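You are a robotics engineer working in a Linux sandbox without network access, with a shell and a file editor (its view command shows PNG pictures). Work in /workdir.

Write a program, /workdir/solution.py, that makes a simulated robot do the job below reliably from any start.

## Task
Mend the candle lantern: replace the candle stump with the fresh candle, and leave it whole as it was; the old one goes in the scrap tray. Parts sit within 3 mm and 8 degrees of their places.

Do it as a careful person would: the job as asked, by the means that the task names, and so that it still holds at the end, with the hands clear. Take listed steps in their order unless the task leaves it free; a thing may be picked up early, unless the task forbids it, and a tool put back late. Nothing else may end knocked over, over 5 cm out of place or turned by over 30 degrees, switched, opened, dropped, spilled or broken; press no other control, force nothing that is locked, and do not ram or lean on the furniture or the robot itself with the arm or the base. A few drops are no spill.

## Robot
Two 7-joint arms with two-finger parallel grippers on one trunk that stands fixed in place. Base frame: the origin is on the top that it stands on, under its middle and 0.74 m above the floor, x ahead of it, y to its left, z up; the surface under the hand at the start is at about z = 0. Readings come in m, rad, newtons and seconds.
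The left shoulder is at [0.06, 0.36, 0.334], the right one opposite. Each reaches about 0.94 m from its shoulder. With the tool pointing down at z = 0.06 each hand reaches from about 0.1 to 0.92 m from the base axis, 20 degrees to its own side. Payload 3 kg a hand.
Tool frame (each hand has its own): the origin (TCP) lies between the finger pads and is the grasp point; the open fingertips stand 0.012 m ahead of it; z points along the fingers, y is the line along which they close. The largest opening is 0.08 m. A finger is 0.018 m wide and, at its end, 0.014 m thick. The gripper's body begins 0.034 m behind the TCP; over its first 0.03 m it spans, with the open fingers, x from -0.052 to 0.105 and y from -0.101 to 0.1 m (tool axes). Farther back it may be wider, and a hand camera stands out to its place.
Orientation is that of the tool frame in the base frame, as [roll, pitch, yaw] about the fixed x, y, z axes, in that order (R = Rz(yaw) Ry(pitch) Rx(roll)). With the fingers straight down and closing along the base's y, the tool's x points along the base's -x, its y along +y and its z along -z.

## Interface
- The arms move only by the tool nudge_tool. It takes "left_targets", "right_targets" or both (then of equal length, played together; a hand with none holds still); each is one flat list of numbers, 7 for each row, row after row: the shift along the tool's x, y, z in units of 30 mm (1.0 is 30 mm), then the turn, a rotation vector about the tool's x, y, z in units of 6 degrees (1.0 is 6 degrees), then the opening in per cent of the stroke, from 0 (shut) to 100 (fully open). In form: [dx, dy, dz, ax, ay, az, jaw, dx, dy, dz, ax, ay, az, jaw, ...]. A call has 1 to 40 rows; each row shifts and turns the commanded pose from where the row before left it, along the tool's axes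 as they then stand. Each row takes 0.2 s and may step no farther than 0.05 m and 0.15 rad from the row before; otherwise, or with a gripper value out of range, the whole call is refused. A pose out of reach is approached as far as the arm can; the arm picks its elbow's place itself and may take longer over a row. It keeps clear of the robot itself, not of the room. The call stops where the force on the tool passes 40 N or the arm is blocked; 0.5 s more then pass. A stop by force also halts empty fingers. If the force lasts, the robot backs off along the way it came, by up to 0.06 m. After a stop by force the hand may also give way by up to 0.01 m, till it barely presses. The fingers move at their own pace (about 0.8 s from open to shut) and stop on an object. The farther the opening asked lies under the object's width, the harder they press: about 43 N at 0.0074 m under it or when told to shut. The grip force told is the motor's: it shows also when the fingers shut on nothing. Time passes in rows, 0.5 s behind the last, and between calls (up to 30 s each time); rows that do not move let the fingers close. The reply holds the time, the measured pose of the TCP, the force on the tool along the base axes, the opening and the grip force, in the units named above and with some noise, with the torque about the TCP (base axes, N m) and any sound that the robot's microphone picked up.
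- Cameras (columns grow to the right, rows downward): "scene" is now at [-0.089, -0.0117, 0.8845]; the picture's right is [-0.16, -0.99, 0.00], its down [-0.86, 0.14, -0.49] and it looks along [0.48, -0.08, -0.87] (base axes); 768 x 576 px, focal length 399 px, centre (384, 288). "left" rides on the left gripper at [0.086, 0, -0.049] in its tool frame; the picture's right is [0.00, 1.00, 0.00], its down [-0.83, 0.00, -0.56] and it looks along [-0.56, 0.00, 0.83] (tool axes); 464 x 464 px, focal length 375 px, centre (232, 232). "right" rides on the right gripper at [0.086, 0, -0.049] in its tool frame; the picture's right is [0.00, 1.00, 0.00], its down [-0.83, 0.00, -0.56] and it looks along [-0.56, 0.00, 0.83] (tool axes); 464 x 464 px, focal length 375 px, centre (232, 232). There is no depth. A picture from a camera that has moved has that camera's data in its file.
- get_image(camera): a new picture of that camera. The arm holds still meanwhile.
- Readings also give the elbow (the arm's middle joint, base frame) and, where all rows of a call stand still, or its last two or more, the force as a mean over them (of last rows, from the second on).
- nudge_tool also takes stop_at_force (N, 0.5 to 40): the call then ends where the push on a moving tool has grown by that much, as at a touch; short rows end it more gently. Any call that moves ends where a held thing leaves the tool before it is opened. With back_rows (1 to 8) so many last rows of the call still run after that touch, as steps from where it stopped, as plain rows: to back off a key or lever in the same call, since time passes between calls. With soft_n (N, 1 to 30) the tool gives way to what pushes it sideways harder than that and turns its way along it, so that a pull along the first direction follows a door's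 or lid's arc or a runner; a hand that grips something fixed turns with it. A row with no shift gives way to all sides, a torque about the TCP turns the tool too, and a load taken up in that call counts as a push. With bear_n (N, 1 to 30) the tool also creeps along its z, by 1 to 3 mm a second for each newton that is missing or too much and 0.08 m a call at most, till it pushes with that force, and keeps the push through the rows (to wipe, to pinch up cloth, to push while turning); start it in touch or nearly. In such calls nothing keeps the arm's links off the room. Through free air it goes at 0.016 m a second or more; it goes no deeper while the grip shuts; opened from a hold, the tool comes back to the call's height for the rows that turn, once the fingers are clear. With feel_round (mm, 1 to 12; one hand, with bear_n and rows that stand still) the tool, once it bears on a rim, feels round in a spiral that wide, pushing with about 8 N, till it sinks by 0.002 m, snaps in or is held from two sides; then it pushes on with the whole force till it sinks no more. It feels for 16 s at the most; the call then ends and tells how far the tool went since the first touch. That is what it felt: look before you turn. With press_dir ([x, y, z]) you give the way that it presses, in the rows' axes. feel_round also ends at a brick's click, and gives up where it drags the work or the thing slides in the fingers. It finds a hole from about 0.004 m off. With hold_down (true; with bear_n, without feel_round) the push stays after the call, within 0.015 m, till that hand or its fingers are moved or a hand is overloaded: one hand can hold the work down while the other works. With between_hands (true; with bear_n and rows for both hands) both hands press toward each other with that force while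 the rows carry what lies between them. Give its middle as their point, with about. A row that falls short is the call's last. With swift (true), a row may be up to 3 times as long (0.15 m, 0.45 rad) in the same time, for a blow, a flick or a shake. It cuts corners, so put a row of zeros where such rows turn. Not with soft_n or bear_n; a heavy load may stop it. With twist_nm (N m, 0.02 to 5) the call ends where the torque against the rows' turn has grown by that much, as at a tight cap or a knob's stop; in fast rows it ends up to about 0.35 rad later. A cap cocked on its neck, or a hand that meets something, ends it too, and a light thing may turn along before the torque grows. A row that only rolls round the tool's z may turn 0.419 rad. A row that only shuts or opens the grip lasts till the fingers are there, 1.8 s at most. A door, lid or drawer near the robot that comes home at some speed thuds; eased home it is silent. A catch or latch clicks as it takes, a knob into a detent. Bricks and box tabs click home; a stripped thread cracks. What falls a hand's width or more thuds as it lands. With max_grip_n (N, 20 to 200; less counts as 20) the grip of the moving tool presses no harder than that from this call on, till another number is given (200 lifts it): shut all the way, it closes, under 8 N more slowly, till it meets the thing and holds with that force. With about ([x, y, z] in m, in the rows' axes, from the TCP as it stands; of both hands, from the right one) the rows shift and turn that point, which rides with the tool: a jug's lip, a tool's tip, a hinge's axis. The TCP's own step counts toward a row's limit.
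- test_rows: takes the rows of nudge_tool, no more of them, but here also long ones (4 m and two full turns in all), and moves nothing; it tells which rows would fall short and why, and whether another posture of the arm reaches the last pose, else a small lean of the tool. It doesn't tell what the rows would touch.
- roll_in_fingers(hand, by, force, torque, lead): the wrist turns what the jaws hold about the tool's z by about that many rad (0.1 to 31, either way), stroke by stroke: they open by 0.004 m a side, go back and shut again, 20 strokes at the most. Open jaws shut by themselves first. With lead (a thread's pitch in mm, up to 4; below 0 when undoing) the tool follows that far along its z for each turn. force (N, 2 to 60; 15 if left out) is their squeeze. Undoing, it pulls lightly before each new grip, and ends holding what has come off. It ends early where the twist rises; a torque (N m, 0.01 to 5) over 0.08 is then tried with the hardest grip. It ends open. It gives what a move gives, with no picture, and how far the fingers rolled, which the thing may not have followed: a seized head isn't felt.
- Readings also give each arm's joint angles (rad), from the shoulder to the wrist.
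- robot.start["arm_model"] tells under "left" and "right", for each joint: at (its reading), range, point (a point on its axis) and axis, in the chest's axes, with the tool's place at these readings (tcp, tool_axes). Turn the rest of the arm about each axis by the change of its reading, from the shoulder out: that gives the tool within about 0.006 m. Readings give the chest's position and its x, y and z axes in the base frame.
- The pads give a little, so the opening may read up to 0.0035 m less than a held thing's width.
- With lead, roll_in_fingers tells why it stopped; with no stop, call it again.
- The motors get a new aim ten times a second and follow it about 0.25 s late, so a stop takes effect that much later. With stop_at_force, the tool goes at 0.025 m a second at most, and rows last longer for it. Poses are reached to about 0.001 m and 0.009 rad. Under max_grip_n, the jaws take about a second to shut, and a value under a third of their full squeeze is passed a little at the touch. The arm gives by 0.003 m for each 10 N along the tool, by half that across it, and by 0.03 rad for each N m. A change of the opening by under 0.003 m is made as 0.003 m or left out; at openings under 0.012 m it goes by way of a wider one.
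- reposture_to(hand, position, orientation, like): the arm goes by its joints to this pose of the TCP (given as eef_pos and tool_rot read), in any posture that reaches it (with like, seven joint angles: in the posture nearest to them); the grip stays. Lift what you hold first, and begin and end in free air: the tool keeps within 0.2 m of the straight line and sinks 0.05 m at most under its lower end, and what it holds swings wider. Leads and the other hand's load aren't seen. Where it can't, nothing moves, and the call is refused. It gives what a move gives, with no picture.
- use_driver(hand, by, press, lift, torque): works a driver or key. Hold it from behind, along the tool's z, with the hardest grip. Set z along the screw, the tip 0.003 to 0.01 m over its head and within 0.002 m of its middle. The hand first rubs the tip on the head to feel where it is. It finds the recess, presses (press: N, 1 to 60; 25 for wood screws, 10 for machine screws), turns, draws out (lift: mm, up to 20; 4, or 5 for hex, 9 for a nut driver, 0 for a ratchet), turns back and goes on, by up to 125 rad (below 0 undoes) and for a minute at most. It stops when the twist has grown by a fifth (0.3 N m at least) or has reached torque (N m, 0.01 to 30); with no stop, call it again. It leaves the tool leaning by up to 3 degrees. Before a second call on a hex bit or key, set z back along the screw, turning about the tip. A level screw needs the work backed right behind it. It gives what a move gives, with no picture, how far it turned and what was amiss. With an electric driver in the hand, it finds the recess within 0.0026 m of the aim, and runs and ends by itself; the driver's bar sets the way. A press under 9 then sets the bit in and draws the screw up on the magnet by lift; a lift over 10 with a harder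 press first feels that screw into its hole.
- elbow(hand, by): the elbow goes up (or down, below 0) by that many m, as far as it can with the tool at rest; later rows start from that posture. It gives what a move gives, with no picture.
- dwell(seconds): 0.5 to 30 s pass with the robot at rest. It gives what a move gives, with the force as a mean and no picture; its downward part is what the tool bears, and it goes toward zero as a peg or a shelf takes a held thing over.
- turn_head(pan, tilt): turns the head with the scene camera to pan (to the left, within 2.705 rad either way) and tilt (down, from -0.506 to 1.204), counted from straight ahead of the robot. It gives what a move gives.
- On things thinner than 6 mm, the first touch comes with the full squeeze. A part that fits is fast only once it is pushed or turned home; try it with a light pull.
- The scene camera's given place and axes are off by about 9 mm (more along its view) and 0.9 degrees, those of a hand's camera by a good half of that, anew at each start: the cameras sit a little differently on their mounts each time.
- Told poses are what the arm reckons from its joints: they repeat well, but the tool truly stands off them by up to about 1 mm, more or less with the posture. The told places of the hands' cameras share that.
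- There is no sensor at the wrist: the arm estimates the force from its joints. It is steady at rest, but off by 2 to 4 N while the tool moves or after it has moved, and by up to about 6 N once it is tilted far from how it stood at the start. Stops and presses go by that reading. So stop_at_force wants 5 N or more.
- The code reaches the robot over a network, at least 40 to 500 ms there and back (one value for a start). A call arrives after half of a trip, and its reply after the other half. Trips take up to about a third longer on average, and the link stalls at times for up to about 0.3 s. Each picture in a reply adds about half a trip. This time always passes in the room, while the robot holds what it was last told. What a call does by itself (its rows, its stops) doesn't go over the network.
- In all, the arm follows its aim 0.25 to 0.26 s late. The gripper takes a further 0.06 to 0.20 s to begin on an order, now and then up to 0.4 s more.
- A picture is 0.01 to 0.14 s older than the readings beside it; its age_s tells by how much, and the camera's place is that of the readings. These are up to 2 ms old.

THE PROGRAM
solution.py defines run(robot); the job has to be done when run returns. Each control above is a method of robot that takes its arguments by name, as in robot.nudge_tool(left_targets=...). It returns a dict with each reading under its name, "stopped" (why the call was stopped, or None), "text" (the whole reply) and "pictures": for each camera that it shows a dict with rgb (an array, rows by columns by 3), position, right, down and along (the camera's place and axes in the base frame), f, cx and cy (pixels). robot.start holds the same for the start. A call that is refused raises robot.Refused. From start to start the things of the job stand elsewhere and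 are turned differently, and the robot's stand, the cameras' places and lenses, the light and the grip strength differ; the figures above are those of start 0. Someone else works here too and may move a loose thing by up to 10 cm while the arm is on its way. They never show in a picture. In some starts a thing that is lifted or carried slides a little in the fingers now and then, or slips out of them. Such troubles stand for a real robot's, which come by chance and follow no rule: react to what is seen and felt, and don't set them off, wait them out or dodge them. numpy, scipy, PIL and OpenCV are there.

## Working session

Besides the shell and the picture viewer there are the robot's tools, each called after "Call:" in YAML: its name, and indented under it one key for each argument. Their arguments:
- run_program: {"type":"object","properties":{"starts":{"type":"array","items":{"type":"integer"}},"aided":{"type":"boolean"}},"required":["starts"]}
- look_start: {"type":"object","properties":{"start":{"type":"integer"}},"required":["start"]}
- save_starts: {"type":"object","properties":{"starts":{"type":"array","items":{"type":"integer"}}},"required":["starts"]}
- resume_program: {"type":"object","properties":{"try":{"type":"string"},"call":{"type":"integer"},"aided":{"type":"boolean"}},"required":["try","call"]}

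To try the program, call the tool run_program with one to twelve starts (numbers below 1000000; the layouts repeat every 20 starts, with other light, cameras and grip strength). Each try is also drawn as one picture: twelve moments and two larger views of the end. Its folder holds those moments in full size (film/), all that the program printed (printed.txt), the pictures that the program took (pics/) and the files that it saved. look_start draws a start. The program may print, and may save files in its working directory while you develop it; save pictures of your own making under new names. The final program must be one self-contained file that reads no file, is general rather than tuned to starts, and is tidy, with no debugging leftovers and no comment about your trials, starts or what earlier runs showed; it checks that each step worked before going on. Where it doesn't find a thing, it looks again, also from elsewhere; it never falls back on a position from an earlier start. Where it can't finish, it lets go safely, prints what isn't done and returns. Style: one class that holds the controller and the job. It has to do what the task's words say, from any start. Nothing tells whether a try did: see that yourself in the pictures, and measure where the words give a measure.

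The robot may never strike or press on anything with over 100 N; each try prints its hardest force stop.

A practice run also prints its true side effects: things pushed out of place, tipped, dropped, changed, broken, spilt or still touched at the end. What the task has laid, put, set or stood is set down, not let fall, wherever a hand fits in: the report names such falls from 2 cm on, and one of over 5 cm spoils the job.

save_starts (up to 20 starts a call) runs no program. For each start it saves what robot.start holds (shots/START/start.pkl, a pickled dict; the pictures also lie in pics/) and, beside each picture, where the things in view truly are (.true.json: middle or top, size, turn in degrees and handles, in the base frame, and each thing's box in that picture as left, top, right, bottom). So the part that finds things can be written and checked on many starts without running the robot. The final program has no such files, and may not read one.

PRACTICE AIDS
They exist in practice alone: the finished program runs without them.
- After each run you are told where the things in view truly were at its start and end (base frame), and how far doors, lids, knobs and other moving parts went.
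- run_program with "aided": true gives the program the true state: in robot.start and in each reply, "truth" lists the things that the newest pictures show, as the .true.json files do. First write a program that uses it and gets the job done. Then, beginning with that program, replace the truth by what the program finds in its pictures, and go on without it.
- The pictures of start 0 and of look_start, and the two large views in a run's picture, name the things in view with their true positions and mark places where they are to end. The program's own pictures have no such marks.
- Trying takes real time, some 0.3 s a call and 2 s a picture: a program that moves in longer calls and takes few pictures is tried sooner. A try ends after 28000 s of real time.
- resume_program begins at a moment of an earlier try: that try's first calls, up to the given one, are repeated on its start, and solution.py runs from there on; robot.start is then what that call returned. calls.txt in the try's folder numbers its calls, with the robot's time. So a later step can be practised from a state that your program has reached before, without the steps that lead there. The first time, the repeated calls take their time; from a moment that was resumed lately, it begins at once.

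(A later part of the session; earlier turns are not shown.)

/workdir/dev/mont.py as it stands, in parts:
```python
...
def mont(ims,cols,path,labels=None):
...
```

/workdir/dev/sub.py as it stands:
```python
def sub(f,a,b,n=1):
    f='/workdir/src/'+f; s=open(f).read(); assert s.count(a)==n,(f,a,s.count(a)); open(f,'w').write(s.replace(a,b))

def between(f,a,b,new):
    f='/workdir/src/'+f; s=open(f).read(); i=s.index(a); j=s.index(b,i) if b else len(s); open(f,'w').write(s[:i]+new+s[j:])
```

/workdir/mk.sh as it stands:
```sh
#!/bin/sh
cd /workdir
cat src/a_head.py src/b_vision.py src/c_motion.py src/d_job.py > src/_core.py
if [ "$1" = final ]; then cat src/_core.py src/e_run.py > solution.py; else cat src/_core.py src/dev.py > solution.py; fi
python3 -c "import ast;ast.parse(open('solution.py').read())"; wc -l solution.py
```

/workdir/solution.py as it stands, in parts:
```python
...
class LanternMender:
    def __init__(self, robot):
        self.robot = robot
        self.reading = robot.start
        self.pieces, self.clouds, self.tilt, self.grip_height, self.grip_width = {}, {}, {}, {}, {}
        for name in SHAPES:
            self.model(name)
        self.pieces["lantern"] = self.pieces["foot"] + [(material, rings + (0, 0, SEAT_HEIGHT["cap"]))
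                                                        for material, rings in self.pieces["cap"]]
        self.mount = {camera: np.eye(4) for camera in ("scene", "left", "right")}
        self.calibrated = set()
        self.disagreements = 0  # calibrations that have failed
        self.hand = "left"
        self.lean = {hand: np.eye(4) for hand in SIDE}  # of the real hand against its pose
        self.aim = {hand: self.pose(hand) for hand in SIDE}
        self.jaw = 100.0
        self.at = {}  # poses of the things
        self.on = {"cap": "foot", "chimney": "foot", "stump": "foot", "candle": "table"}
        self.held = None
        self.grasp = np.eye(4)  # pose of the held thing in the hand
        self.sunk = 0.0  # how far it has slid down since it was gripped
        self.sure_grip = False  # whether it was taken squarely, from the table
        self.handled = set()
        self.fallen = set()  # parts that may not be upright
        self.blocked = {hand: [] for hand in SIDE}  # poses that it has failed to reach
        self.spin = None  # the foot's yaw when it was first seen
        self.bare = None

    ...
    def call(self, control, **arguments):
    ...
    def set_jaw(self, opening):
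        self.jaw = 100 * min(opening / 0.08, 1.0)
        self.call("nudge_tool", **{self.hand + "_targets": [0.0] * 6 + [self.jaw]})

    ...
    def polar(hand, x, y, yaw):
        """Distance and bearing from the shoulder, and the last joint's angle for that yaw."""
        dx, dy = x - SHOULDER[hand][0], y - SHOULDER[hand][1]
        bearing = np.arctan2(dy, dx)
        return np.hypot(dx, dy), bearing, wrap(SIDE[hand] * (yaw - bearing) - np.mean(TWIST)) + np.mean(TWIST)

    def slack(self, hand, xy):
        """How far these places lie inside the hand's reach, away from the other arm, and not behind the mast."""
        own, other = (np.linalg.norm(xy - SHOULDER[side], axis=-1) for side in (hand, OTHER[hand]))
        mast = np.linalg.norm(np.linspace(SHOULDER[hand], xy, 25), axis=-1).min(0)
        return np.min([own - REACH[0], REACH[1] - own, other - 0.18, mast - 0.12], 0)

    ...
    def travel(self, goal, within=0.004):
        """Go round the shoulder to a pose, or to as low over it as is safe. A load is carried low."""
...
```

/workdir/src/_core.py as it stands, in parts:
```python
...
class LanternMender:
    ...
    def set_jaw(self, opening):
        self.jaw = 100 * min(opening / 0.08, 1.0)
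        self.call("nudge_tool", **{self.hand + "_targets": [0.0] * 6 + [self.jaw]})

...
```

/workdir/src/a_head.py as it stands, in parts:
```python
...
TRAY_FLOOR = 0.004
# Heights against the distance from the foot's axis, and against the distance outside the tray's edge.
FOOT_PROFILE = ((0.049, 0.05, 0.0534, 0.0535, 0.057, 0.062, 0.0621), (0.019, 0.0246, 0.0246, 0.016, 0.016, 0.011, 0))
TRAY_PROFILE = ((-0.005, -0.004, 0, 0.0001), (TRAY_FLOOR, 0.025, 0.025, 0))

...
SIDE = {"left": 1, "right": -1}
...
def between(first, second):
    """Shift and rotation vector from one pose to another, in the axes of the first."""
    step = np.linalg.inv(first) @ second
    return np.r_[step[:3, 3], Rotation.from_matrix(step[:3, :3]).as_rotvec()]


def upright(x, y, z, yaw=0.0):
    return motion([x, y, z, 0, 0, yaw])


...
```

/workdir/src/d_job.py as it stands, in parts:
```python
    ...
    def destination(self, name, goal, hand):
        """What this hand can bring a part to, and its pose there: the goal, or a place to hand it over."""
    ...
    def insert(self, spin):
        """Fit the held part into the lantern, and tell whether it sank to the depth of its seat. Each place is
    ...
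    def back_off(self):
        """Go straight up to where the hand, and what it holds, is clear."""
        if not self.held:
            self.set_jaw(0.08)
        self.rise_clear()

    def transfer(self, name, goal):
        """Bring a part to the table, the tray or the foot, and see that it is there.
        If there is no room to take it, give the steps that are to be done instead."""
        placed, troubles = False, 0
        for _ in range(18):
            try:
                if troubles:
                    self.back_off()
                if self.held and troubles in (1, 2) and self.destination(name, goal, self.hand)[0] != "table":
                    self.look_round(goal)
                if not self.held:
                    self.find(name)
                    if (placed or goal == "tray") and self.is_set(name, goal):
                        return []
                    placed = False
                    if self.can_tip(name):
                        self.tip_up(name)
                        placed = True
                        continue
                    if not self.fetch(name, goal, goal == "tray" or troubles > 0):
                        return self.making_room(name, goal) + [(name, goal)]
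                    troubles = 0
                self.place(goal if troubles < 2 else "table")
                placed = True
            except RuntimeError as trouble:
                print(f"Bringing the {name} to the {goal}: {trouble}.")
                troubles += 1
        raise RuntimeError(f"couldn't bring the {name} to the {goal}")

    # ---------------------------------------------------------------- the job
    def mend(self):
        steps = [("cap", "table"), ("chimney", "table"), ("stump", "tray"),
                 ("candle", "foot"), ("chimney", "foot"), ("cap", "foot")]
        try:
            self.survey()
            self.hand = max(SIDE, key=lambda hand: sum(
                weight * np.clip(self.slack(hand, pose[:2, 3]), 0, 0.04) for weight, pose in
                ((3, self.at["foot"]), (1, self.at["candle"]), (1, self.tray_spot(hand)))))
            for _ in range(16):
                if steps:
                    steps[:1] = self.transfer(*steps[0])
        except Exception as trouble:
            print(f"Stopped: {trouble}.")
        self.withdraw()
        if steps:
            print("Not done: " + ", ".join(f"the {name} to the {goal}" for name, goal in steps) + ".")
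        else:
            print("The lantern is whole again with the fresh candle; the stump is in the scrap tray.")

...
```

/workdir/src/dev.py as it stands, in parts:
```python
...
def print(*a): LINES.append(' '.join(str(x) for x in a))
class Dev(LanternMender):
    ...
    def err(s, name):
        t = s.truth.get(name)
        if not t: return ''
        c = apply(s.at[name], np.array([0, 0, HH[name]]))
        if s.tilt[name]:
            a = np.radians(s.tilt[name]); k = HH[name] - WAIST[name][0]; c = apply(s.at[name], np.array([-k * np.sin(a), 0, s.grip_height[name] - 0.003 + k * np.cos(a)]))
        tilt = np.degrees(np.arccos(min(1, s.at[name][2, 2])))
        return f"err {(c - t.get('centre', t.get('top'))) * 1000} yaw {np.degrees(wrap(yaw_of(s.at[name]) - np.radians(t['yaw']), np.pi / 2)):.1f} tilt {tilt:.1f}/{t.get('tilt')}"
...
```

View /workdir/runs/048_start6007/film.png

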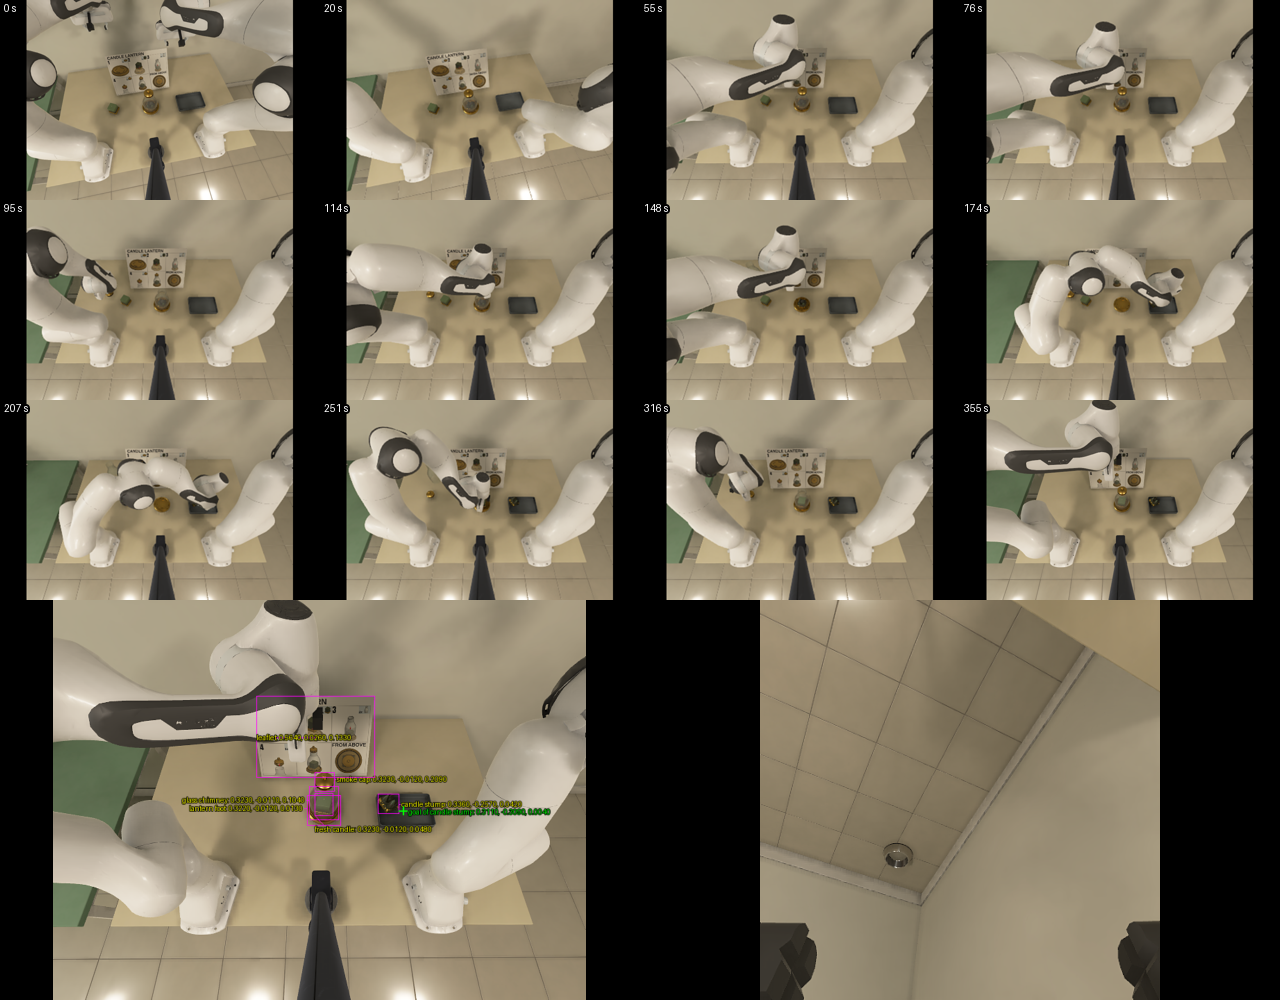

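```bash
cd /workdir && sed -n 70,135p runs/048_start6007/calls.txt | tr '\n' ';' | sed 's/nudge_tool/n/g'; echo; ls runs/048_start6007/pics | grep png | tr '\n' ' '; cat dev/mont.py
```

```text
70 148.4 s n;71 148.4 s get_image;72 151.8 s n;73 153.2 s reposture_to;74 153.3 s get_image;75 156.5 s n;76 156.6 s get_image;77 160.4 s n;78 161.2 s n;79 161.2 s get_image;80 162.3 s n;81 164.9 s n;82 165.0 s get_image;83 165.8 s n;84 166.6 s n;85 168.2 s n;86 169.4 s n;87 170.6 s n;88 170.6 s get_image;89 173.7 s n;90 174.7 s dwell;91 176.1 s n;92 177.1 s n;93 181.6 s n;94 181.6 s get_image;95 185.9 s n;96 186.0 s get_image;97 187.5 s n;98 187.6 s get_image;99 194.9 s n;100 196.2 s n;101 196.2 s get_image;102 201.1 s n;103 203.9 s n;104 205.6 s n;105 206.7 s n;106 208.0 s n;107 209.0 s dwell;108 210.4 s n;109 212.2 s n;110 216.7 s n;111 216.8 s get_image;112 225.3 s n;113 225.3 s get_image;114 229.5 s n;115 230.3 s n;116 230.3 s get_image;117 231.4 s n;118 233.9 s n;119 234.0 s get_image;120 234.9 s n;121 236.6 s n;122 237.7 s n;123 238.7 s n;124 238.7 s get_image;125 242.4 s n;126 242.4 s get_image;127 243.4 s n;128 244.2 s n;129 245.9 s n;130 246.0 s get_image;131 247.3 s n;132 248.1 s n;133 249.0 s n;134 249.7 s n;135 251.3 s n;
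000_left.png 000_right.png 000_scene.png 012_scene.png 018_left.png 020_left.png 023_left.png 025_left.png 028_left.png 030_left.png 033_left.png 036_left.png 040_left.png 047_left.png 050_left.png 059_left.png 061_left.png 065_left.png 068_left.png 076_left.png 079_left.png 087_left.png 090_left.png 093_left.png 096_left.png 099_left.png 103_left.png 109_left.png 116_left.png 119_left.png 121_left.png 125_left.png 136_left.png 139_left.png 142_left.png 145_left.png 151_left.png 153_left.png 157_left.png 170_left.png 174_left.png 177_left.png 180_left.png 186_left.png 189_left.png 194_left.png 208_left.png 210_left.png 213_left.png 217_left.png 223_left.png 225_left.png 228_left.png 249_left.png import cv2,numpy as np
def mont(ims,cols,path,labels=None):
    h=max(i.shape[0] for i in ims); w=max(i.shape[1] for i in ims); out=[]
    for k,im in enumerate(ims):
        t=np.zeros((h,w,3),np.uint8); t[:im.shape[0],:im.shape[1]]=im
        if labels: cv2.putText(t,str(labels[k]),(5,18),0,0.55,(255,0,0),2)
        out.append(t)
    while len(out)%cols: out.append(np.zeros_like(out[0]))
    cv2.imwrite(path,np.vstack([np.hstack(out[i:i+cols]) for i in range(0,len(out),cols)])[...,::-1])
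```

```bash
cd /workdir && python3 - <<'E'
import sys; sys.path.insert(0,'dev')
from mont import mont
import cv2
ns=['099','103','109','116','119','121','125','136']
ims=[cv2.imread(f'runs/048_start6007/pics/{n}_left.png')[...,::-1] for n in ns]
mont(ims,4,'pics/m6007.png',ns)
E
ls runs/048_start6007/film; grep -c get_image runs/048_start6007/calls.txt; grep -n get_image runs/048_start6007/calls.txt | awk '{print $1}' | cut -d: -f1 | tr '\n' ' '
```

```text
00_0s.png
01_20s.png
02_55s.png
03_76s.png
04_95s.png
05_114s.png
06_148s.png
07_174s.png
08_207s.png
09_251s.png
10_316s.png
11_355s.png
51
8 12 14 16 18 20 22 24 27 30 36 38 45 47 50 53 60 62 69 71 74 76 79 82 88 94 96 98 101 111 113 116 119 124 126 130 142 145 148 151 157 159 164 177 179 182 185 191 193 196 215 
```

View /workdir/pics/m6007.png

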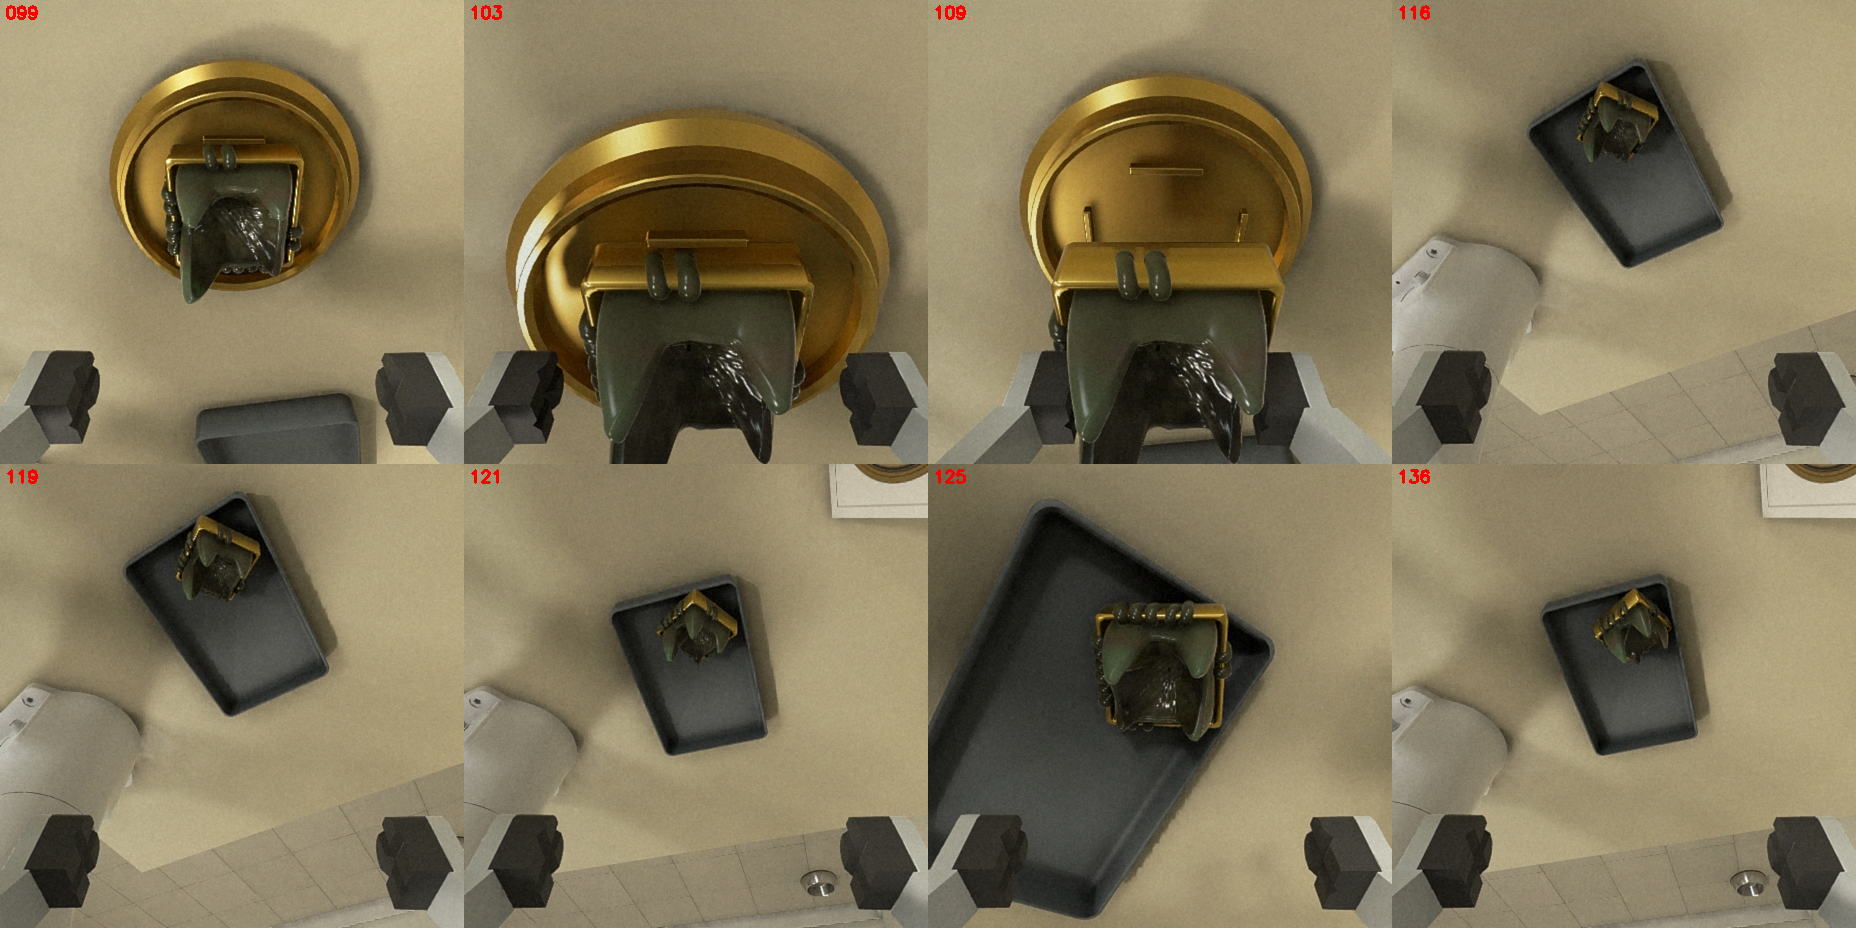

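```bash
cd /workdir && cat src/chaos.py src/chaos2.py mkc.sh mkc2.sh; cat dev/ev.sh dev/evc.sh
```

```text
# practice only: lets go of the held part at chosen places
class Chaos(Dev):
    def __init__(s, robot):
        super().__init__(robot)
        s.rng = np.random.default_rng(int(abs(robot.start['left_eef_pos'][0] * 1e4 + robot.start['right_eef_pos'][1] * 1e4 + robot.start['pictures']['scene']['rgb'][::50, ::50].sum())))
        s.todo = CHAOS(s.rng); s.goal = None; print('   chaos', s.todo)
    def place(s, goal):
        s.goal = goal; return super().place(goal)
    def follow(s, goals, step=0.03, **g):
        for item in s.todo:
            name, goal, ref, lo, hi = item
            if s.held == name and s.goal == goal and len(goals) > 3:
                pts = [a @ motion(between(a, b) * f) for a, b in zip(goals, goals[1:]) for f in (0, .25, .5, .75)]
                if ref == 'foot': d = [np.linalg.norm((p - s.at['foot'])[:2, 3]) for p in pts]
                else: d = [(np.abs(between(s.at['tray'], p)[:2]) - (0.1, 0.065)).max() for p in pts]
                ok = [i for i, x in enumerate(d) if lo < x < hi]
                if ok:
                    i = s.rng.choice(ok); s.todo.remove(item)
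                    super().follow(list(goals[:i // 4 + 1]) + [pts[i]], step)
                    print(f'   [{s.n}] CHAOS drop', item, round(d[i], 3), 'z', s.at[name][2, 3].round(3))
                    s.set_jaw(0.08); s.call('dwell', seconds=1.0); s.lift_to_plain = None
                    s.held = None; s.fell(name) if hasattr(s, 'fell') else s.settle(name)
                    raise RuntimeError(f'the {name} slipped out of the fingers')
        return super().follow(goals, step, **g)
Dev = Chaos
# practice only: lays the held part on its side, or lets it go, to practise the recovery
class Chaos(Dev):
    def __init__(s, robot):
        super().__init__(robot)
        s.rng = np.random.default_rng(int(abs(robot.start['left_eef_pos'][0] * 1e4 + robot.start['right_eef_pos'][1] * 1e4 + robot.start['pictures']['scene']['rgb'][::50, ::50].sum())))
        s.todo = CHAOS(s.rng); print('   chaos', s.todo)
    def place(s, goal):
        for item in s.todo[:1]:
            name, when, z, lean = item
            if s.held == name and when == goal and z:
                s.todo.remove(item)
                p = s.tipping_spot(name, s.hand)[0]; s.travel(upright(0, 0, z) @ p @ upright(0.03, 0, 0))
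                s.follow([s.aim[s.hand] @ motion([0, 0, 0, 0, lean, 0])])
                print(f'   [{s.n}] CHAOS drop', item, s.pose()[:3, 3] * 1000)
                s.set_jaw(0.08); s.call('dwell', seconds=1.5)
                s.held = None; s.fallen.add(name); s.settle(name); s.lift_to(0.2)
                raise RuntimeError(f'the {name} slipped out of the fingers')
        return super().place(goal)
    def lay_near(s, name):
        item = s.todo.pop(0); d = np.linalg.norm(s.bare - s.at['foot'][:2, 3], axis=1)
        tree = KDTree(np.vstack([c[:, :2] for n, c in s.obstacles() if n != name]))
        ok = s.bare[(d < item[3]) & (s.slack(s.hand, s.bare) > 0.02) & (tree.query(s.bare)[0] > 0.06)]
        s.pick(name, max(s.grips(name, s.hand), key=lambda g: g[1] - g[2])[0])
        for _ in range(99):
            xy = ok[s.rng.integers(len(ok))]; yaw = s.rng.uniform(0, 6.28)
            if s.ease(s.hand, xy, 0.03, np.array([yaw]))[0] > 0.008: break
        goal = upright(*xy, -s.grasp[2, 3], yaw); s.travel(goal); s.touch_down(goal); s.held = None; s.settle(name); s.set_jaw(0.08); s.lift_to(0.1)
        print(f'   [{s.n}] CHAOS laid', xy * 1000, yaw); raise RuntimeError('laid')
    def can_tip(s, name):
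        if s.tilt[name] and s.todo and s.todo[0][0] == name and not s.todo[0][2]: s.lay_near(name)
        return super().can_tip(name)
    def transfer(s, name, goal):
        if not s.todo and STOP and name == 'chimney': raise RuntimeError('enough')
        return super().transfer(name, goal)
Dev = Chaos
#!/bin/sh
cd /workdir; ./mk.sh >/dev/null; (cat solution.py; echo "CHAOS = lambda rng: $1"; cat src/chaos.py) > /tmp/s.py; mv /tmp/s.py solution.py; python3 -c "import ast;ast.parse(open('solution.py').read())"
#!/bin/sh
cd /workdir; ./mk.sh >/dev/null; (cat solution.py; echo "CHAOS = lambda rng: $1"; echo "STOP = $2"; cat src/chaos2.py) > /tmp/s.py; mv /tmp/s.py solution.py; python3 -c "import ast;ast.parse(open('solution.py').read())"
#!/bin/sh
# events of a run, repeats folded
for d in /workdir/runs/$1_start*; do echo "#### $d"; grep -v -E "survey|\] \[.*spot|picked  |\] touch -?[01]\.|^== |\] held |whole again|mount " $d/dev.txt | sed 's/hand out of reach, approached as far as the arm can//; s/(1 is at the shoulder)//; s/the commanded pose.* z / z /' | cut -c1-${2:-175} | awk '{k=$0; gsub(/[0-9.]+/,"",k); if (c[k]++<2 || $0 ~ /TRUE|touch|slipped/) print}' | head -${3:-30}; done
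#!/bin/sh
for d in /workdir/runs/$1_start*; do echo "## $d"; grep -E "CHAOS|TRUE|Bringing|Stopped|STOP|Error|withdraw|Not done" $d/dev.txt | sed 's/hand \[.*//; s/q \[.*//; s/Bringing the //; s/!!! TRUE //; s/  */ /g' | grep -v "slipped out" | cut -c1-${2:-130} | awk '{k=$0; gsub(/[0-9.]+/,"",k); if (c[k]++<1 || $0 ~ /MOVE|SLIDE|CHAOS/) print}' | head -${3:-20}; done
```

```bash
cd /workdir && python3 - <<'E'
import sys; sys.path.insert(0,'dev')
from sub import sub
sub('a_head.py', """# Heights against the distance from the foot's axis, and against the distance outside the tray's edge.
""", """# Heights against the distance from the foot's axis, and against the distance outside the tray's edge.
# The step inside the tray's wall stands for the doubt whether a part that close to it is propped on it.
""")
sub('a_head.py', "TRAY_PROFILE = ((-0.005, -0.004, 0, 0.0001), (TRAY_FLOOR, 0.025, 0.025, 0))",
    "TRAY_PROFILE = ((-0.0121, -0.012, -0.005, -0.004, 0, 0.0001), (TRAY_FLOOR, 0.017, 0.017, 0.025, 0.025, 0))")
sub('a_head.py', """        self.spin = None  # the foot's""", """        self.skipped = []  # steps that were given up without holding up the rest
        self.spin = None  # the foot's""")
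sub('d_job.py', """        raise RuntimeError(f"couldn't bring the {name} to the {goal}")
""", """        if goal != "tray" or self.held or np.linalg.norm((self.at[name] - self.at["foot"])[:2, 3]) < 0.12:
            raise RuntimeError(f"couldn't bring the {name} to the {goal}")
        self.skipped.append((name, goal))
        self.back_off()
        return []
""")
sub('d_job.py', """        if steps:
            print("Not done: " + ", ".join(f"the {name} to the {goal}" for name, goal in steps) + ".")""",
"""        if self.skipped + steps:
            print("Not done: " + ", ".join(f"the {name} to the {goal}" for name, goal in self.skipped + steps) + ".")""")
E
cat > src/chaos4.py <<'E'
# practice only: lets go of the stump near the tray's walls, a few times
class Chaos(Dev):
    def __init__(s, robot):
        super().__init__(robot)
        s.rng = np.random.default_rng(int(robot.start['pictures']['scene']['rgb'][::50, ::50].sum()))
        s.left = DROPS
    def place(s, goal):
        if s.held == 'stump' and s.left and s.destination('stump', goal, s.hand)[0] == 'tray':
            s.left -= 1
            for _ in range(200):
                x, y = s.rng.uniform(-0.085, 0.085), s.rng.uniform(-0.05, 0.05)
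                p = s.at['tray'] @ upright(x, y, 0.055)
                if (abs(x) > 0.05 or abs(y) > 0.018) and s.slack(s.hand, p[:2, 3]) > 0: break
            yaw = s.polar(s.hand, *p[:2, 3], 0)[1] + SIDE[s.hand] * s.rng.uniform(-1.5, 0)
            s.travel(upright(*p[:2, 3], 0.06 - s.grasp[2, 3], yaw))
            print(f'   [{s.n}] CHAOS drop', round(x, 3), round(y, 3), 'z', s.at['stump'][2, 3].round(3))
            s.set_jaw(0.08); s.call('dwell', seconds=1.0)
            s.held = None; s.fallen.add('stump'); s.settle('stump')
            raise RuntimeError('the stump slipped out of the fingers')
        return super().place(goal)
    def settle(s, name):
        super().settle(name)
        if name == 'stump': print(f'   [{s.n}] CHAOS settle', s.on[name], between(s.at['tray'], s.at[name])[:3] * 1000, s.err(name))
    def transfer(s, name, goal):
        if name == 'candle' and STOP: raise RuntimeError('enough')
        return super().transfer(name, goal)
Dev = Chaos
E
cat > mkc4.sh <<'E'
#!/bin/sh
cd /workdir; ./mk.sh >/dev/null; (cat solution.py; echo "DROPS = $1"; echo "STOP = $2"; cat src/chaos4.py) > /tmp/s.py; mv /tmp/s.py solution.py; python3 -c "import ast;ast.parse(open('solution.py').read())"
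E
chmod +x mkc4.sh; ./mkc4.sh 3 True; echo ok
```

```text
okTraceback (most recent call last):
  File "<stdin>", line 9, in <module>
  File "/workdir/dev/sub.py", line 2, in sub
    f='/workdir/src/'+f; s=open(f).read(); assert s.count(a)==n,(f,a,s.count(a)); open(f,'w').write(s.replace(a,b))
                                                  ^^^^^^^^^^^^^
AssertionError: ('/workdir/src/a_head.py', "        self.spin = None  # the foot's", 0)
```

```bash
cd /workdir && python3 - <<'E'
import sys; sys.path.insert(0,'dev')
from sub import sub
sub('b_vision.py', """        self.spin = None  # the foot's""", """        self.skipped = []  # steps that were given up without holding up the rest
        self.spin = None  # the foot's""")
sub('d_job.py', """        raise RuntimeError(f"couldn't bring the {name} to the {goal}")
""", """        if goal != "tray" or self.held or np.linalg.norm((self.at[name] - self.at["foot"])[:2, 3]) < 0.12:
            raise RuntimeError(f"couldn't bring the {name} to the {goal}")
        self.skipped.append((name, goal))
        self.back_off()
        return []
""")
sub('d_job.py', """        if steps:
            print("Not done: " + ", ".join(f"the {name} to the {goal}" for name, goal in steps) + ".")""",
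"""        if self.skipped + steps:
            print("Not done: " + ", ".join(f"the {name} to the {goal}" for name, goal in self.skipped + steps) + ".")""")
E
./mk.sh final; diff solution.py final_v5.py; ./mkc4.sh 3 True; echo ok
```

```text
1172 solution.py
61d60
< # The step inside the tray's wall stands for the doubt whether a part that close to it is propped on it.
63c62
< TRAY_PROFILE = ((-0.0121, -0.012, -0.005, -0.004, 0, 0.0001), (TRAY_FLOOR, 0.017, 0.017, 0.025, 0.025, 0))
---
> TRAY_PROFILE = ((-0.005, -0.004, 0, 0.0001), (TRAY_FLOOR, 0.025, 0.025, 0))
138d136
<         self.skipped = []  # steps that were given up without holding up the rest
1131,1135c1129
<         if goal != "tray" or self.held or np.linalg.norm((self.at[name] - self.at["foot"])[:2, 3]) < 0.12:
<             raise RuntimeError(f"couldn't bring the {name} to the {goal}")
<         self.skipped.append((name, goal))
<         self.back_off()
<         return []
---
>         raise RuntimeError(f"couldn't bring the {name} to the {goal}")
1153,1154c1147,1148
<         if self.skipped + steps:
<             print("Not done: " + ", ".join(f"the {name} to the {goal}" for name, goal in self.skipped + steps) + ".")
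---
>         if steps:
>             print("Not done: " + ", ".join(f"the {name} to the {goal}" for name, goal in steps) + ".")
ok
```

Call:
run_program:
  starts: [307,300,302,304,308,311,315,317]
  aided: true

```text
start 307: the program ran to its end; ended at 369 s after 168 calls; force stops 0; side effects: none; picture: runs/049_start307/film.png
truly, at the start (base frame, m): lantern foot middle [0.322, -0.012, 0.013], turned -102.0 degrees; fresh candle middle [0.345, 0.255, 0.032], turned -117.0 degrees; glass chimney middle [0.322, -0.012, 0.104], turned -102.0 degrees; smoke cap middle [0.322, -0.012, 0.209], turned -102.0 degrees; candle stump middle [0.322, -0.012, 0.045], turned -102.0 degrees; scrap tray top [0.31, -0.31, 0.004], turned -90.0 degrees; leaflet middle [0.564, 0.026, 0.133], turned -89.0 degrees; scrap tray middle [0.31, -0.31, 0.013], turned -90.0 degrees
truly, at the end (base frame, m): lantern foot middle [0.322, -0.012, 0.013], turned -102.0 degrees; fresh candle middle [0.345, 0.255, 0.032], turned -117.0 degrees; glass chimney middle [0.552, 0.352, 0.088], turned -102.0 degrees; smoke cap middle [0.189, -0.084, 0.026], turned -102.0 degrees; candle stump middle [0.312, -0.31, 0.033], turned -162.0 degrees; scrap tray top [0.307, -0.298, 0.004], turned -89.0 degrees; scrap tray middle [0.307, -0.298, 0.013], turned -89.0 degrees

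start 300: the program ran to its end; ended at 244 s after 123 calls; force stops 0; side effects: none; picture: runs/049_start300/film.png
truly, at the start (base frame, m): lantern foot middle [0.251, 0.001, 0.013], turned -43.0 degrees; fresh candle middle [0.362, 0.239, 0.032], turned 156.0 degrees; glass chimney middle [0.251, 0.001, 0.104], turned -43.0 degrees; smoke cap middle [0.251, 0.001, 0.209], turned -43.0 degrees; candle stump middle [0.251, 0.001, 0.045], turned -43.0 degrees; scrap tray top [0.31, -0.36, 0.004], turned -90.0 degrees; leaflet middle [0.604, 0.012, 0.133], turned -72.0 degrees
truly, at the end (base frame, m): lantern foot middle [0.251, 0.001, 0.013], turned -43.0 degrees; fresh candle middle [0.362, 0.239, 0.032], turned 156.0 degrees; glass chimney middle [0.442, -0.157, 0.088], turned -43.0 degrees; candle stump middle [0.288, -0.368, 0.033], turned 81.0 degrees; scrap tray top [0.31, -0.36, 0.004], turned -90.0 degrees; scrap tray middle [0.31, -0.36, 0.013], turned -90.0 degrees

start 302: the program ran to its end; ended at 194 s after 95 calls; force stops 0; side effects: none; picture: runs/049_start302/film.png
truly, at the start (base frame, m): lantern foot middle [0.394, 0.107, 0.013], turned -97.0 degrees; fresh candle middle [0.22, 0.23, 0.032], turned 24.0 degrees; glass chimney middle [0.394, 0.107, 0.104], turned -97.0 degrees; smoke cap middle [0.394, 0.107, 0.209], turned -97.0 degrees; candle stump middle [0.394, 0.107, 0.045], turned -97.0 degrees; scrap tray top [0.31, -0.21, 0.004], turned -90.0 degrees; leaflet middle [0.615, 0.142, 0.133], turned -89.0 degrees
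truly, at the end (base frame, m): lantern foot middle [0.394, 0.107, 0.013], turned -97.0 degrees; fresh candle middle [0.22, 0.23, 0.032], turned 24.0 degrees; glass chimney middle [0.508, -0.297, 0.088], turned -97.0 degrees; smoke cap middle [0.228, 0.023, 0.026], turned -97.0 degrees; candle stump middle [0.332, -0.153, 0.033], turned -93.0 degrees; scrap tray top [0.31, -0.21, 0.004], turned -90.0 degrees; scrap tray middle [0.31, -0.21, 0.013], turned -90.0 degrees

start 304: the program ran to its end; ended at 197 s after 98 calls; force stops 0; side effects: none; picture: runs/049_start304/film.png
truly, at the start (base frame, m): lantern foot middle [0.37, -0.111, 0.013], turned -42.0 degrees; fresh candle middle [0.337, 0.09, 0.032], turned 134.0 degrees; glass chimney middle [0.37, -0.111, 0.104], turned -42.0 degrees; smoke cap middle [0.37, -0.111, 0.209], turned -42.0 degrees; candle stump middle [0.37, -0.111, 0.045], turned -42.0 degrees; scrap tray top [0.31, -0.41, 0.004], turned -90.0 degrees; leaflet middle [0.617, 0.0, 0.133], turned -100.0 degrees; scrap tray middle [0.31, -0.41, 0.013], turned -90.0 degrees
truly, at the end (base frame, m): lantern foot middle [0.371, -0.111, 0.013], turned -42.0 degrees; fresh candle middle [0.337, 0.09, 0.032], turned 134.0 degrees; smoke cap middle [0.197, -0.068, 0.026], turned -44.0 degrees; candle stump middle [0.323, -0.358, 0.033], turned -118.0 degrees; scrap tray top [0.31, -0.41, 0.004], turned -90.0 degrees; scrap tray middle [0.31, -0.41, 0.013], turned -90.0 degrees

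start 308: the program ran to its end; ended at 221 s after 99 calls; force stops 0; side effects: none; picture: runs/049_start308/film.png
truly, at the start (base frame, m): lantern foot middle [0.362, 0.271, 0.013], turned -97.0 degrees; fresh candle middle [0.248, 0.109, 0.032], turned 177.0 degrees; glass chimney middle [0.362, 0.271, 0.104], turned -97.0 degrees; smoke cap middle [0.362, 0.271, 0.209], turned -97.0 degrees; candle stump middle [0.362, 0.271, 0.045], turned -97.0 degrees; scrap tray top [0.31, -0.21, 0.004], turned -90.0 degrees; leaflet middle [0.596, 0.158, 0.133], turned -96.0 degrees
truly, at the end (base frame, m): lantern foot middle [0.362, 0.271, 0.013], turned -97.0 degrees; fresh candle middle [0.248, 0.109, 0.032], turned 177.0 degrees; glass chimney middle [0.499, -0.275, 0.088], turned -96.0 degrees; smoke cap middle [0.635, -0.198, 0.026], turned -97.0 degrees; candle stump middle [0.329, -0.188, 0.033], turned 173.0 degrees; scrap tray top [0.31, -0.21, 0.004], turned -90.0 degrees; scrap tray middle [0.31, -0.21, 0.013], turned -90.0 degrees

start 311: the program ran to its end; ended at 212 s after 97 calls; force stops 0; side effects: none; picture: runs/049_start311/film.png
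truly, at the start (base frame, m): lantern foot middle [0.429, 0.055, 0.013], turned -19.0 degrees; fresh candle middle [0.299, 0.194, 0.032], turned 138.0 degrees; glass chimney middle [0.429, 0.055, 0.104], turned -19.0 degrees; smoke cap middle [0.429, 0.055, 0.209], turned -19.0 degrees; candle stump middle [0.429, 0.055, 0.045], turned -19.0 degrees; scrap tray top [0.31, -0.31, 0.004], turned -90.0 degrees; leaflet middle [0.625, -0.063, 0.133], turned -91.0 degrees
truly, at the end (base frame, m): lantern foot middle [0.429, 0.055, 0.013], turned -19.0 degrees; fresh candle middle [0.299, 0.194, 0.032], turned 138.0 degrees; glass chimney middle [0.199, -0.047, 0.088], turned -19.0 degrees; smoke cap middle [0.44, 0.253, 0.026], turned -19.0 degrees; candle stump middle [0.299, -0.254, 0.033], turned -74.0 degrees; scrap tray top [0.31, -0.31, 0.004], turned -90.0 degrees; scrap tray middle [0.31, -0.31, 0.013], turned -90.0 degrees

start 315: the program ran to its end; ended at 372 s after 196 calls; force stops 0; side effects: none; picture: runs/049_start315/film.png
truly, at the start (base frame, m): lantern foot middle [0.309, -0.167, 0.013], turned -25.0 degrees; fresh candle middle [0.109, 0.17, 0.032], turned 75.0 degrees; glass chimney middle [0.309, -0.167, 0.104], turned -25.0 degrees; smoke cap middle [0.309, -0.167, 0.209], turned -25.0 degrees; candle stump middle [0.309, -0.167, 0.045], turned -25.0 degrees; leaflet middle [0.564, -0.235, 0.133], turned -83.0 degrees
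truly, at the end (base frame, m): lantern foot middle [0.309, -0.167, 0.013], turned -25.0 degrees; fresh candle middle [0.109, 0.17, 0.032], turned 75.0 degrees; glass chimney middle [0.371, 0.116, 0.088], turned -25.0 degrees; smoke cap middle [0.532, 0.098, 0.026], turned -25.0 degrees; candle stump middle [0.278, -0.377, 0.042], turned -30.0 degrees; scrap tray top [0.26, -0.41, 0.004], turned -90.0 degrees; scrap tray middle [0.26, -0.41, 0.013], turned -90.0 degrees; leaflet middle [0.564, -0.235, 0.133], turned -83.0 degrees

start 317: the program ran to its end; ended at 264 s after 121 calls; force stops 0; side effects: none; picture: runs/049_start317/film.png
truly, at the start (base frame, m): lantern foot middle [0.326, 0.063, 0.013], turned -32.0 degrees; fresh candle middle [0.45, 0.389, 0.032], turned -110.0 degrees; glass chimney middle [0.326, 0.063, 0.104], turned -32.0 degrees; smoke cap middle [0.326, 0.063, 0.209], turned -32.0 degrees; candle stump middle [0.326, 0.063, 0.045], turned -32.0 degrees; scrap tray top [0.31, -0.26, 0.004], turned -90.0 degrees; leaflet middle [0.575, -0.07, 0.133], turned -103.0 degrees
truly, at the end (base frame, m): lantern foot middle [0.326, 0.063, 0.013], turned -32.0 degrees; smoke cap middle [0.196, -0.054, 0.026], turned -33.0 degrees; candle stump middle [0.312, -0.31, 0.033], turned 17.0 degrees; scrap tray top [0.31, -0.26, 0.004], turned -90.0 degrees; scrap tray middle [0.31, -0.26, 0.013], turned -90.0 degrees
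```

```bash
cd /workdir && for d in runs/049_start*; do echo "## $d"; sed -n '/== stump/,$p' $d/dev.txt | grep -E "CHAOS|TRUE|Bringing|STOP|Error|withdraw|picked|touch" | sed 's/hand \[.*//; s/q \[.*//; s/Bringing the //; s/!!! TRUE //; s/  */ /g' | grep -v "slipped out" | cut -c1-140 | head -34; done
```

```text
## runs/049_start300
 [90] picked stump left gap 0.048 [ -0.2 -0.8 -31.9] 
 [91] CHAOS drop 0.015 0.045 z 0.061
 [92] SLIDE stump [ 0.6 -1.3 -3.6] -> [ 0.4 20. -60. ] yaw 16 tilt 0 0 
 [93] CHAOS settle rim [14.8 44.9 18. ] err [ 27.6 -346.8 -44.3] yaw 26.6 tilt 23.3/0
 [97] CHAOS settle rim [ 9.8 26.4 10.8] err [5.7 1.1 6. ] yaw -1.0 tilt 14.0/0
 [101] CHAOS settle rim [ 9.6 27.3 11. ] err [5.1 1.5 6.1] yaw -1.8 tilt 14.0/0
 [112] picked stump left gap 0.0466 [ -0.4 -0.3 -31.8] 
 [114] CHAOS drop -0.003 0.05 z 0.061
 [115] SLIDE stump [-0.2 0.6 -2. ] -> [ 2.5 26.7 -59.7] yaw -1 tilt 0 0 
 [116] CHAOS settle rim [-2.6 49.7 19.2] err [-11.1 -10.8 -44.9] yaw -7.7 tilt 27.0/0
 [121] CHAOS settle tray [-9. 21.4 4. ] err [2.1 0.1 0. ] yaw -1.3 tilt 0.0/0
## runs/049_start302
 [86] picked stump right gap 0.0467 [ -0. -0.1 -31.8] 
 [87] CHAOS drop 0.046 -0.042 z 0.061
 [88] SLIDE stump [-1.1 -0.3 -2.7] -> [ -0.1 22.6 -59.8] yaw 23 tilt 0 0 
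 [89] CHAOS settle rim [ 47.1 -40.9 17.4] err [ -52. -270. -45.5] yaw -21.1 tilt 20.7/0
 [93] CHAOS settle tray [ 56.2 -24.2 4. ] err [ 3.7 -0.9 0. ] yaw -0.8 tilt 0.0/0
## runs/049_start304
 [88] picked stump left gap 0.047 [ 0.1 1.7 -32. ] 
 [90] CHAOS drop 0.05 -0.01 z 0.061
 [91] SLIDE stump [-0.6 0.9 -3.3] -> [ -0.1 0.3 -60.6] yaw -1 tilt 0 0 
 [92] CHAOS settle tray [ 48.7 -12.3 4. ] err [ -46.8 -249.9 -56. ] yaw 15.8 tilt 0.0/0
 [96] CHAOS settle tray [ 51.7 -11.1 4. ] err [-0.3 1.1 0. ] yaw 0.3 tilt 0.0/0
## runs/049_start307
 [89] picked stump left gap 0.0467 [ -0.1 0.8 -31.9] 
 [90] CHAOS drop 0.045 0.047 z 0.061
 [91] SLIDE stump [ 0.3 -0.2 -2.5] -> [-15.9 9.7 -48.6] yaw 0 tilt 0 19 
 [92] CHAOS settle rim [44.6 46.5 19.1] err [ -47.1 -251.3 -43.1] yaw -42.8 tilt 22.2/0
 [96] CHAOS settle rim [47.5 37.5 15.4] err [ 1.9 0.8 -1.7] yaw -6.1 tilt 22.2/19
 [100] CHAOS settle rim [48.2 38.2 15.5] err [ 1.6 0.8 -1.6] yaw -6.1 tilt 22.2/19
 [106] MOVE stump [ 283. -261. 44.] -> [ 284. -261. 44.] yaw 3 tilt 19 19 
 [109] picked stump left gap 0.0467 [ -0.4 -0.5 -32.8] 
 [110] CHAOS drop -0.02 0.046 z 0.061
 [111] SLIDE stump [-1. -0.2 -2.3] -> [-11.4 6.1 -48.7] yaw -3 tilt 4 21 
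 [112] SLIDE stump [-11.4 6.1 -48.7] -> [-13.4 7.1 -48.7] yaw 0 tilt 21 20 
 [112] CHAOS settle rim [-19.6 45.9 18.9] err [ -7. -67. -46.2] yaw 13.1 tilt 22.0/19
 [116] CHAOS settle rim [-12.1 41.2 17. ] err [ 1.7 1.4 -1.1] yaw -2.8 tilt 22.0/20
 [120] CHAOS settle rim [-12.2 41.1 17. ] err [ 1.8 1.4 -1.1] yaw -3.3 tilt 22.0/20
 [127] MOVE stump [ 280. -322. 45.] -> [ 281. -320. 45.] yaw 0 tilt 20 20 
 [130] picked stump left gap 0.0483 [ 0.6 2.6 -32. ] 
 [132] SLIDE stump [ 0.2 0.2 -2.3] -> [ 0.9 0.6 -2.6] yaw -4 tilt 2 2 
 [132] CHAOS drop -0.052 0.038 z 0.061
 [133] SLIDE stump [ 0.9 0.6 -2.6] -> [ 2.1 8.3 -60. ] yaw 12 tilt 2 0 
 [134] CHAOS settle rim [-52.9 35.4 15.5] err [ 5.9 -41.5 -48.3] yaw 23.8 tilt 20.3/20
 [138] CHAOS settle rim [-52. 35.7 15.6] err [4.6 3.4 9.8] yaw -6.2 tilt 20.3/0
 [142] CHAOS settle rim [-52.1 36.2 15.8] err [ 4.2 3.2 10. ] yaw -5.0 tilt 20.3/0
 [152] MOVE stump [ 282. -364. 33.] -> [ 282. -365. 33.] yaw 4 tilt 0 0 
 [152] MOVE tray [ 310. -310. 13.] -> [ 307. -298. 13.] yaw 1 tilt 0 0 
 [156] picked stump left gap 0.046 [ -0.7 -1.2 -33.8] 
 [161] touch 0.4 stump err [ 0.2 0.6 -30.6] yaw -3.0 tilt 0.4/0 at [ 311.8 -309.4 37.8] xy off [ 0.2 -0.1]
 [161] CHAOS settle tray [ 0.1 -0.4 4. ] err [ 0.4 0.7 -31. ] yaw -3.0 tilt 0.0/0
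 [166] CHAOS settle tray [-12.5 -3.2 4. ] err [0.6 1.7 0. ] yaw -1.0 tilt 0.0/0
## runs/049_start308
 [88] picked stump right gap 0.048 [ -0.2 -1.8 -32.1] 
 [90] CHAOS drop 0.011 -0.042 z 0.066
 [91] SLIDE stump [ 0.1 -1.4 -2.7] -> [ -3.3 26.5 -64.6] yaw 22 tilt 0 0 
 [92] CHAOS settle rim [ 11. -44.1 18.2] err [ -17.6 -471.2 -44.8] yaw -21.0 tilt 21.6/0
 [97] CHAOS settle tray [ 23.5 -17.5 4. ] err [-0.6 1.2 0. ] yaw -1.0 tilt 0.0/0
## runs/049_start311
 [87] picked stump left gap 0.0464 [ 0.2 -0.1 -32.3] 
 [88] CHAOS drop 0.055 0.012 z 0.061
 [89] SLIDE stump [ 0.7 -0.2 -3.2] -> [ 0.4 0.1 -60.1] yaw 0 tilt 0 0 
 [90] CHAOS settle rim [55.3 11.4 9.8] err [-134.6 -311.4 -50.7] yaw 35.3 tilt 10.1/0
 [95] CHAOS settle tray [54.4 11.6 4. ] err [-0.4 -0.6 0. ] yaw 0.4 tilt 0.0/0
## runs/049_start315
 [93] picked stump left gap 0.0483 [ -0.4 -0.6 -32. ] 
 [95] CHAOS drop 0.025 -0.025 z 0.062
 [96] SLIDE stump [-1.1 -0.7 -2.6] -> [ -2.8 -10.8 -51.6] yaw -1 tilt 1 24 
 [97] CHAOS settle rim [ 25.3 -24.8 13.1] err [ -27.7 -223.6 -49. ] yaw -4.0 tilt 15.8/0
 [101] CHAOS settle rim [ 31.5 -25.9 14.6] err [ 3.4 -6.5 0.5] yaw -4.3 tilt 15.8/24
 [105] CHAOS settle rim [ 30.6 -26.1 14.5] err [ 3.8 -7.1 0.4] yaw -5.0 tilt 15.8/24
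stump to the tray: the left hand fell 0.027 m short.
 [113] CHAOS settle rim [ 33.2 -26.3 15.1] err [ 4. -4.5 1. ] yaw -6.8 tilt 15.8/24
 [118] CHAOS settle rim [ 29.8 -26.8 14.9] err [ 2.2 -3.6 0.8] yaw -5.9 tilt 16.0/24
stump to the tray: the left hand fell 0.028 m short.
stump to the tray: the left hand fell 0.014 m short.
 [132] CHAOS settle rim [ 30.2 -26. 14.7] err [ 1.3 -3.1 0.6] yaw -5.9 tilt 16.0/24
 [136] CHAOS settle rim [ 30. -27.1 14.9] err [ 2.3 -3.5 0.8] yaw -6.1 tilt 16.0/24
stump to the tray: the left hand fell 0.028 m short.
stump to the tray: the left hand fell 0.014 m short.
 [150] CHAOS settle rim [ 30.2 -27.6 15.1] err [ 2.7 -3.3 0.9] yaw -5.9 tilt 16.0/24
 [154] CHAOS settle rim [ 30. -27.1 14.9] err [ 2.1 -3.5 0.8] yaw -6.5 tilt 16.0/24
stump to the tray: the left hand fell 0.027 m short.
 [162] CHAOS settle rim [ 30.6 -27.4 15. ] err [ 2.3 -2.9 0.9] yaw -6.3 tilt 16.0/24
stump to the tray: there is no room for a hand at the stump.
 [166] CHAOS settle rim [ 29.9 -26.7 14.8] err [ 1.7 -3.6 0.6] yaw -5.5 tilt 16.0/24
stump to the tray: there is no room for a hand at the stump.
 [169] CHAOS settle rim [ 29.9 -26.6 14.7] err [ 1.6 -3.5 0.6] yaw -4.9 tilt 16.0/24
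stump to the tray: there is no room for a hand at the stump.
 [172] CHAOS settle rim [ 30.2 -26.4 14.7] err [ 1.4 -3.3 0.6] yaw -4.6 tilt 16.0/24
stump to the tray: there is no room for a hand at the stump.
 [175] CHAOS settle rim [ 30.3 -26.4 14.7] err [ 1.3 -3.2 0.6] yaw -4.5 tilt 16.0/24
stump to the tray: there is no room for a hand at the stump.
 [178] CHAOS settle rim [ 30.1 -26.9 14.8] err [ 1.8 -3.4 0.7] yaw -4.5 tilt 16.0/24
stump to the tray: there is no room for a hand at the stump.
 [181] CHAOS settle rim [ 30.1 -26.8 14.8] err [ 1.8 -3.3 0.7] yaw -4.3 tilt 16.0/24
stump to the tray: there is no room for a hand at the stump.
 [184] CHAOS settle rim [ 30. -26.5 14.7] err [ 1.5 -3.5 0.6] yaw -5.2 tilt 16.0/24
stump to the tray: there is no room for a hand at the stump.
## runs/049_start317
 [90] picked stump left gap 0.0479 [ 0.4 -0.5 -31.9] 
 [91] CHAOS drop -0.027 -0.024 z 0.061
 [92] SLIDE stump [ 1.1 -1.7 -2.9] -> [ 3.2 -6.5 -49.6] yaw -2 tilt 0 17 
 [93] CHAOS settle rim [-27.5 -22.8 11. ] err [ 3.9 -350.3 -49.5] yaw 1.0 tilt 11.2/0
 [97] CHAOS settle rim [-25.5 -24.3 11.8] err [ 2.8 -2.7 -3. ] yaw 0.6 tilt 13.3/17
 [101] CHAOS settle rim [-25.9 -24. 11.7] err [ 2.7 -3.1 -3. ] yaw 0.1 tilt 13.3/17
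 [109] MOVE stump [ 328. -286. 43.] -> [ 326. -284. 43.] yaw 0 tilt 17 16 
 [112] picked stump left gap 0.0524 [ 0.3 -1.2 -31.8] 
 [113] SLIDE stump [-1.1 -5. 0.5] -> [-1.7 -5.4 0.1] yaw 3 tilt 3 9 
 [113] CHAOS drop -0.084 -0.0 z 0.061
 [114] SLIDE stump [-1.7 -5.4 0.1] -> [-32.5 3.4 -60.1] yaw 10 tilt 9 1 
 [115] CHAOS settle rim [-84. 0.8 18.9] err [-14.7 -45.2 -48.2] yaw 39.0 tilt 26.7/16
 [119] CHAOS settle tray [-50.6 -1.9 4. ] err [1.9 0.2 0. ] yaw 0.8 tilt 0.0/0
```

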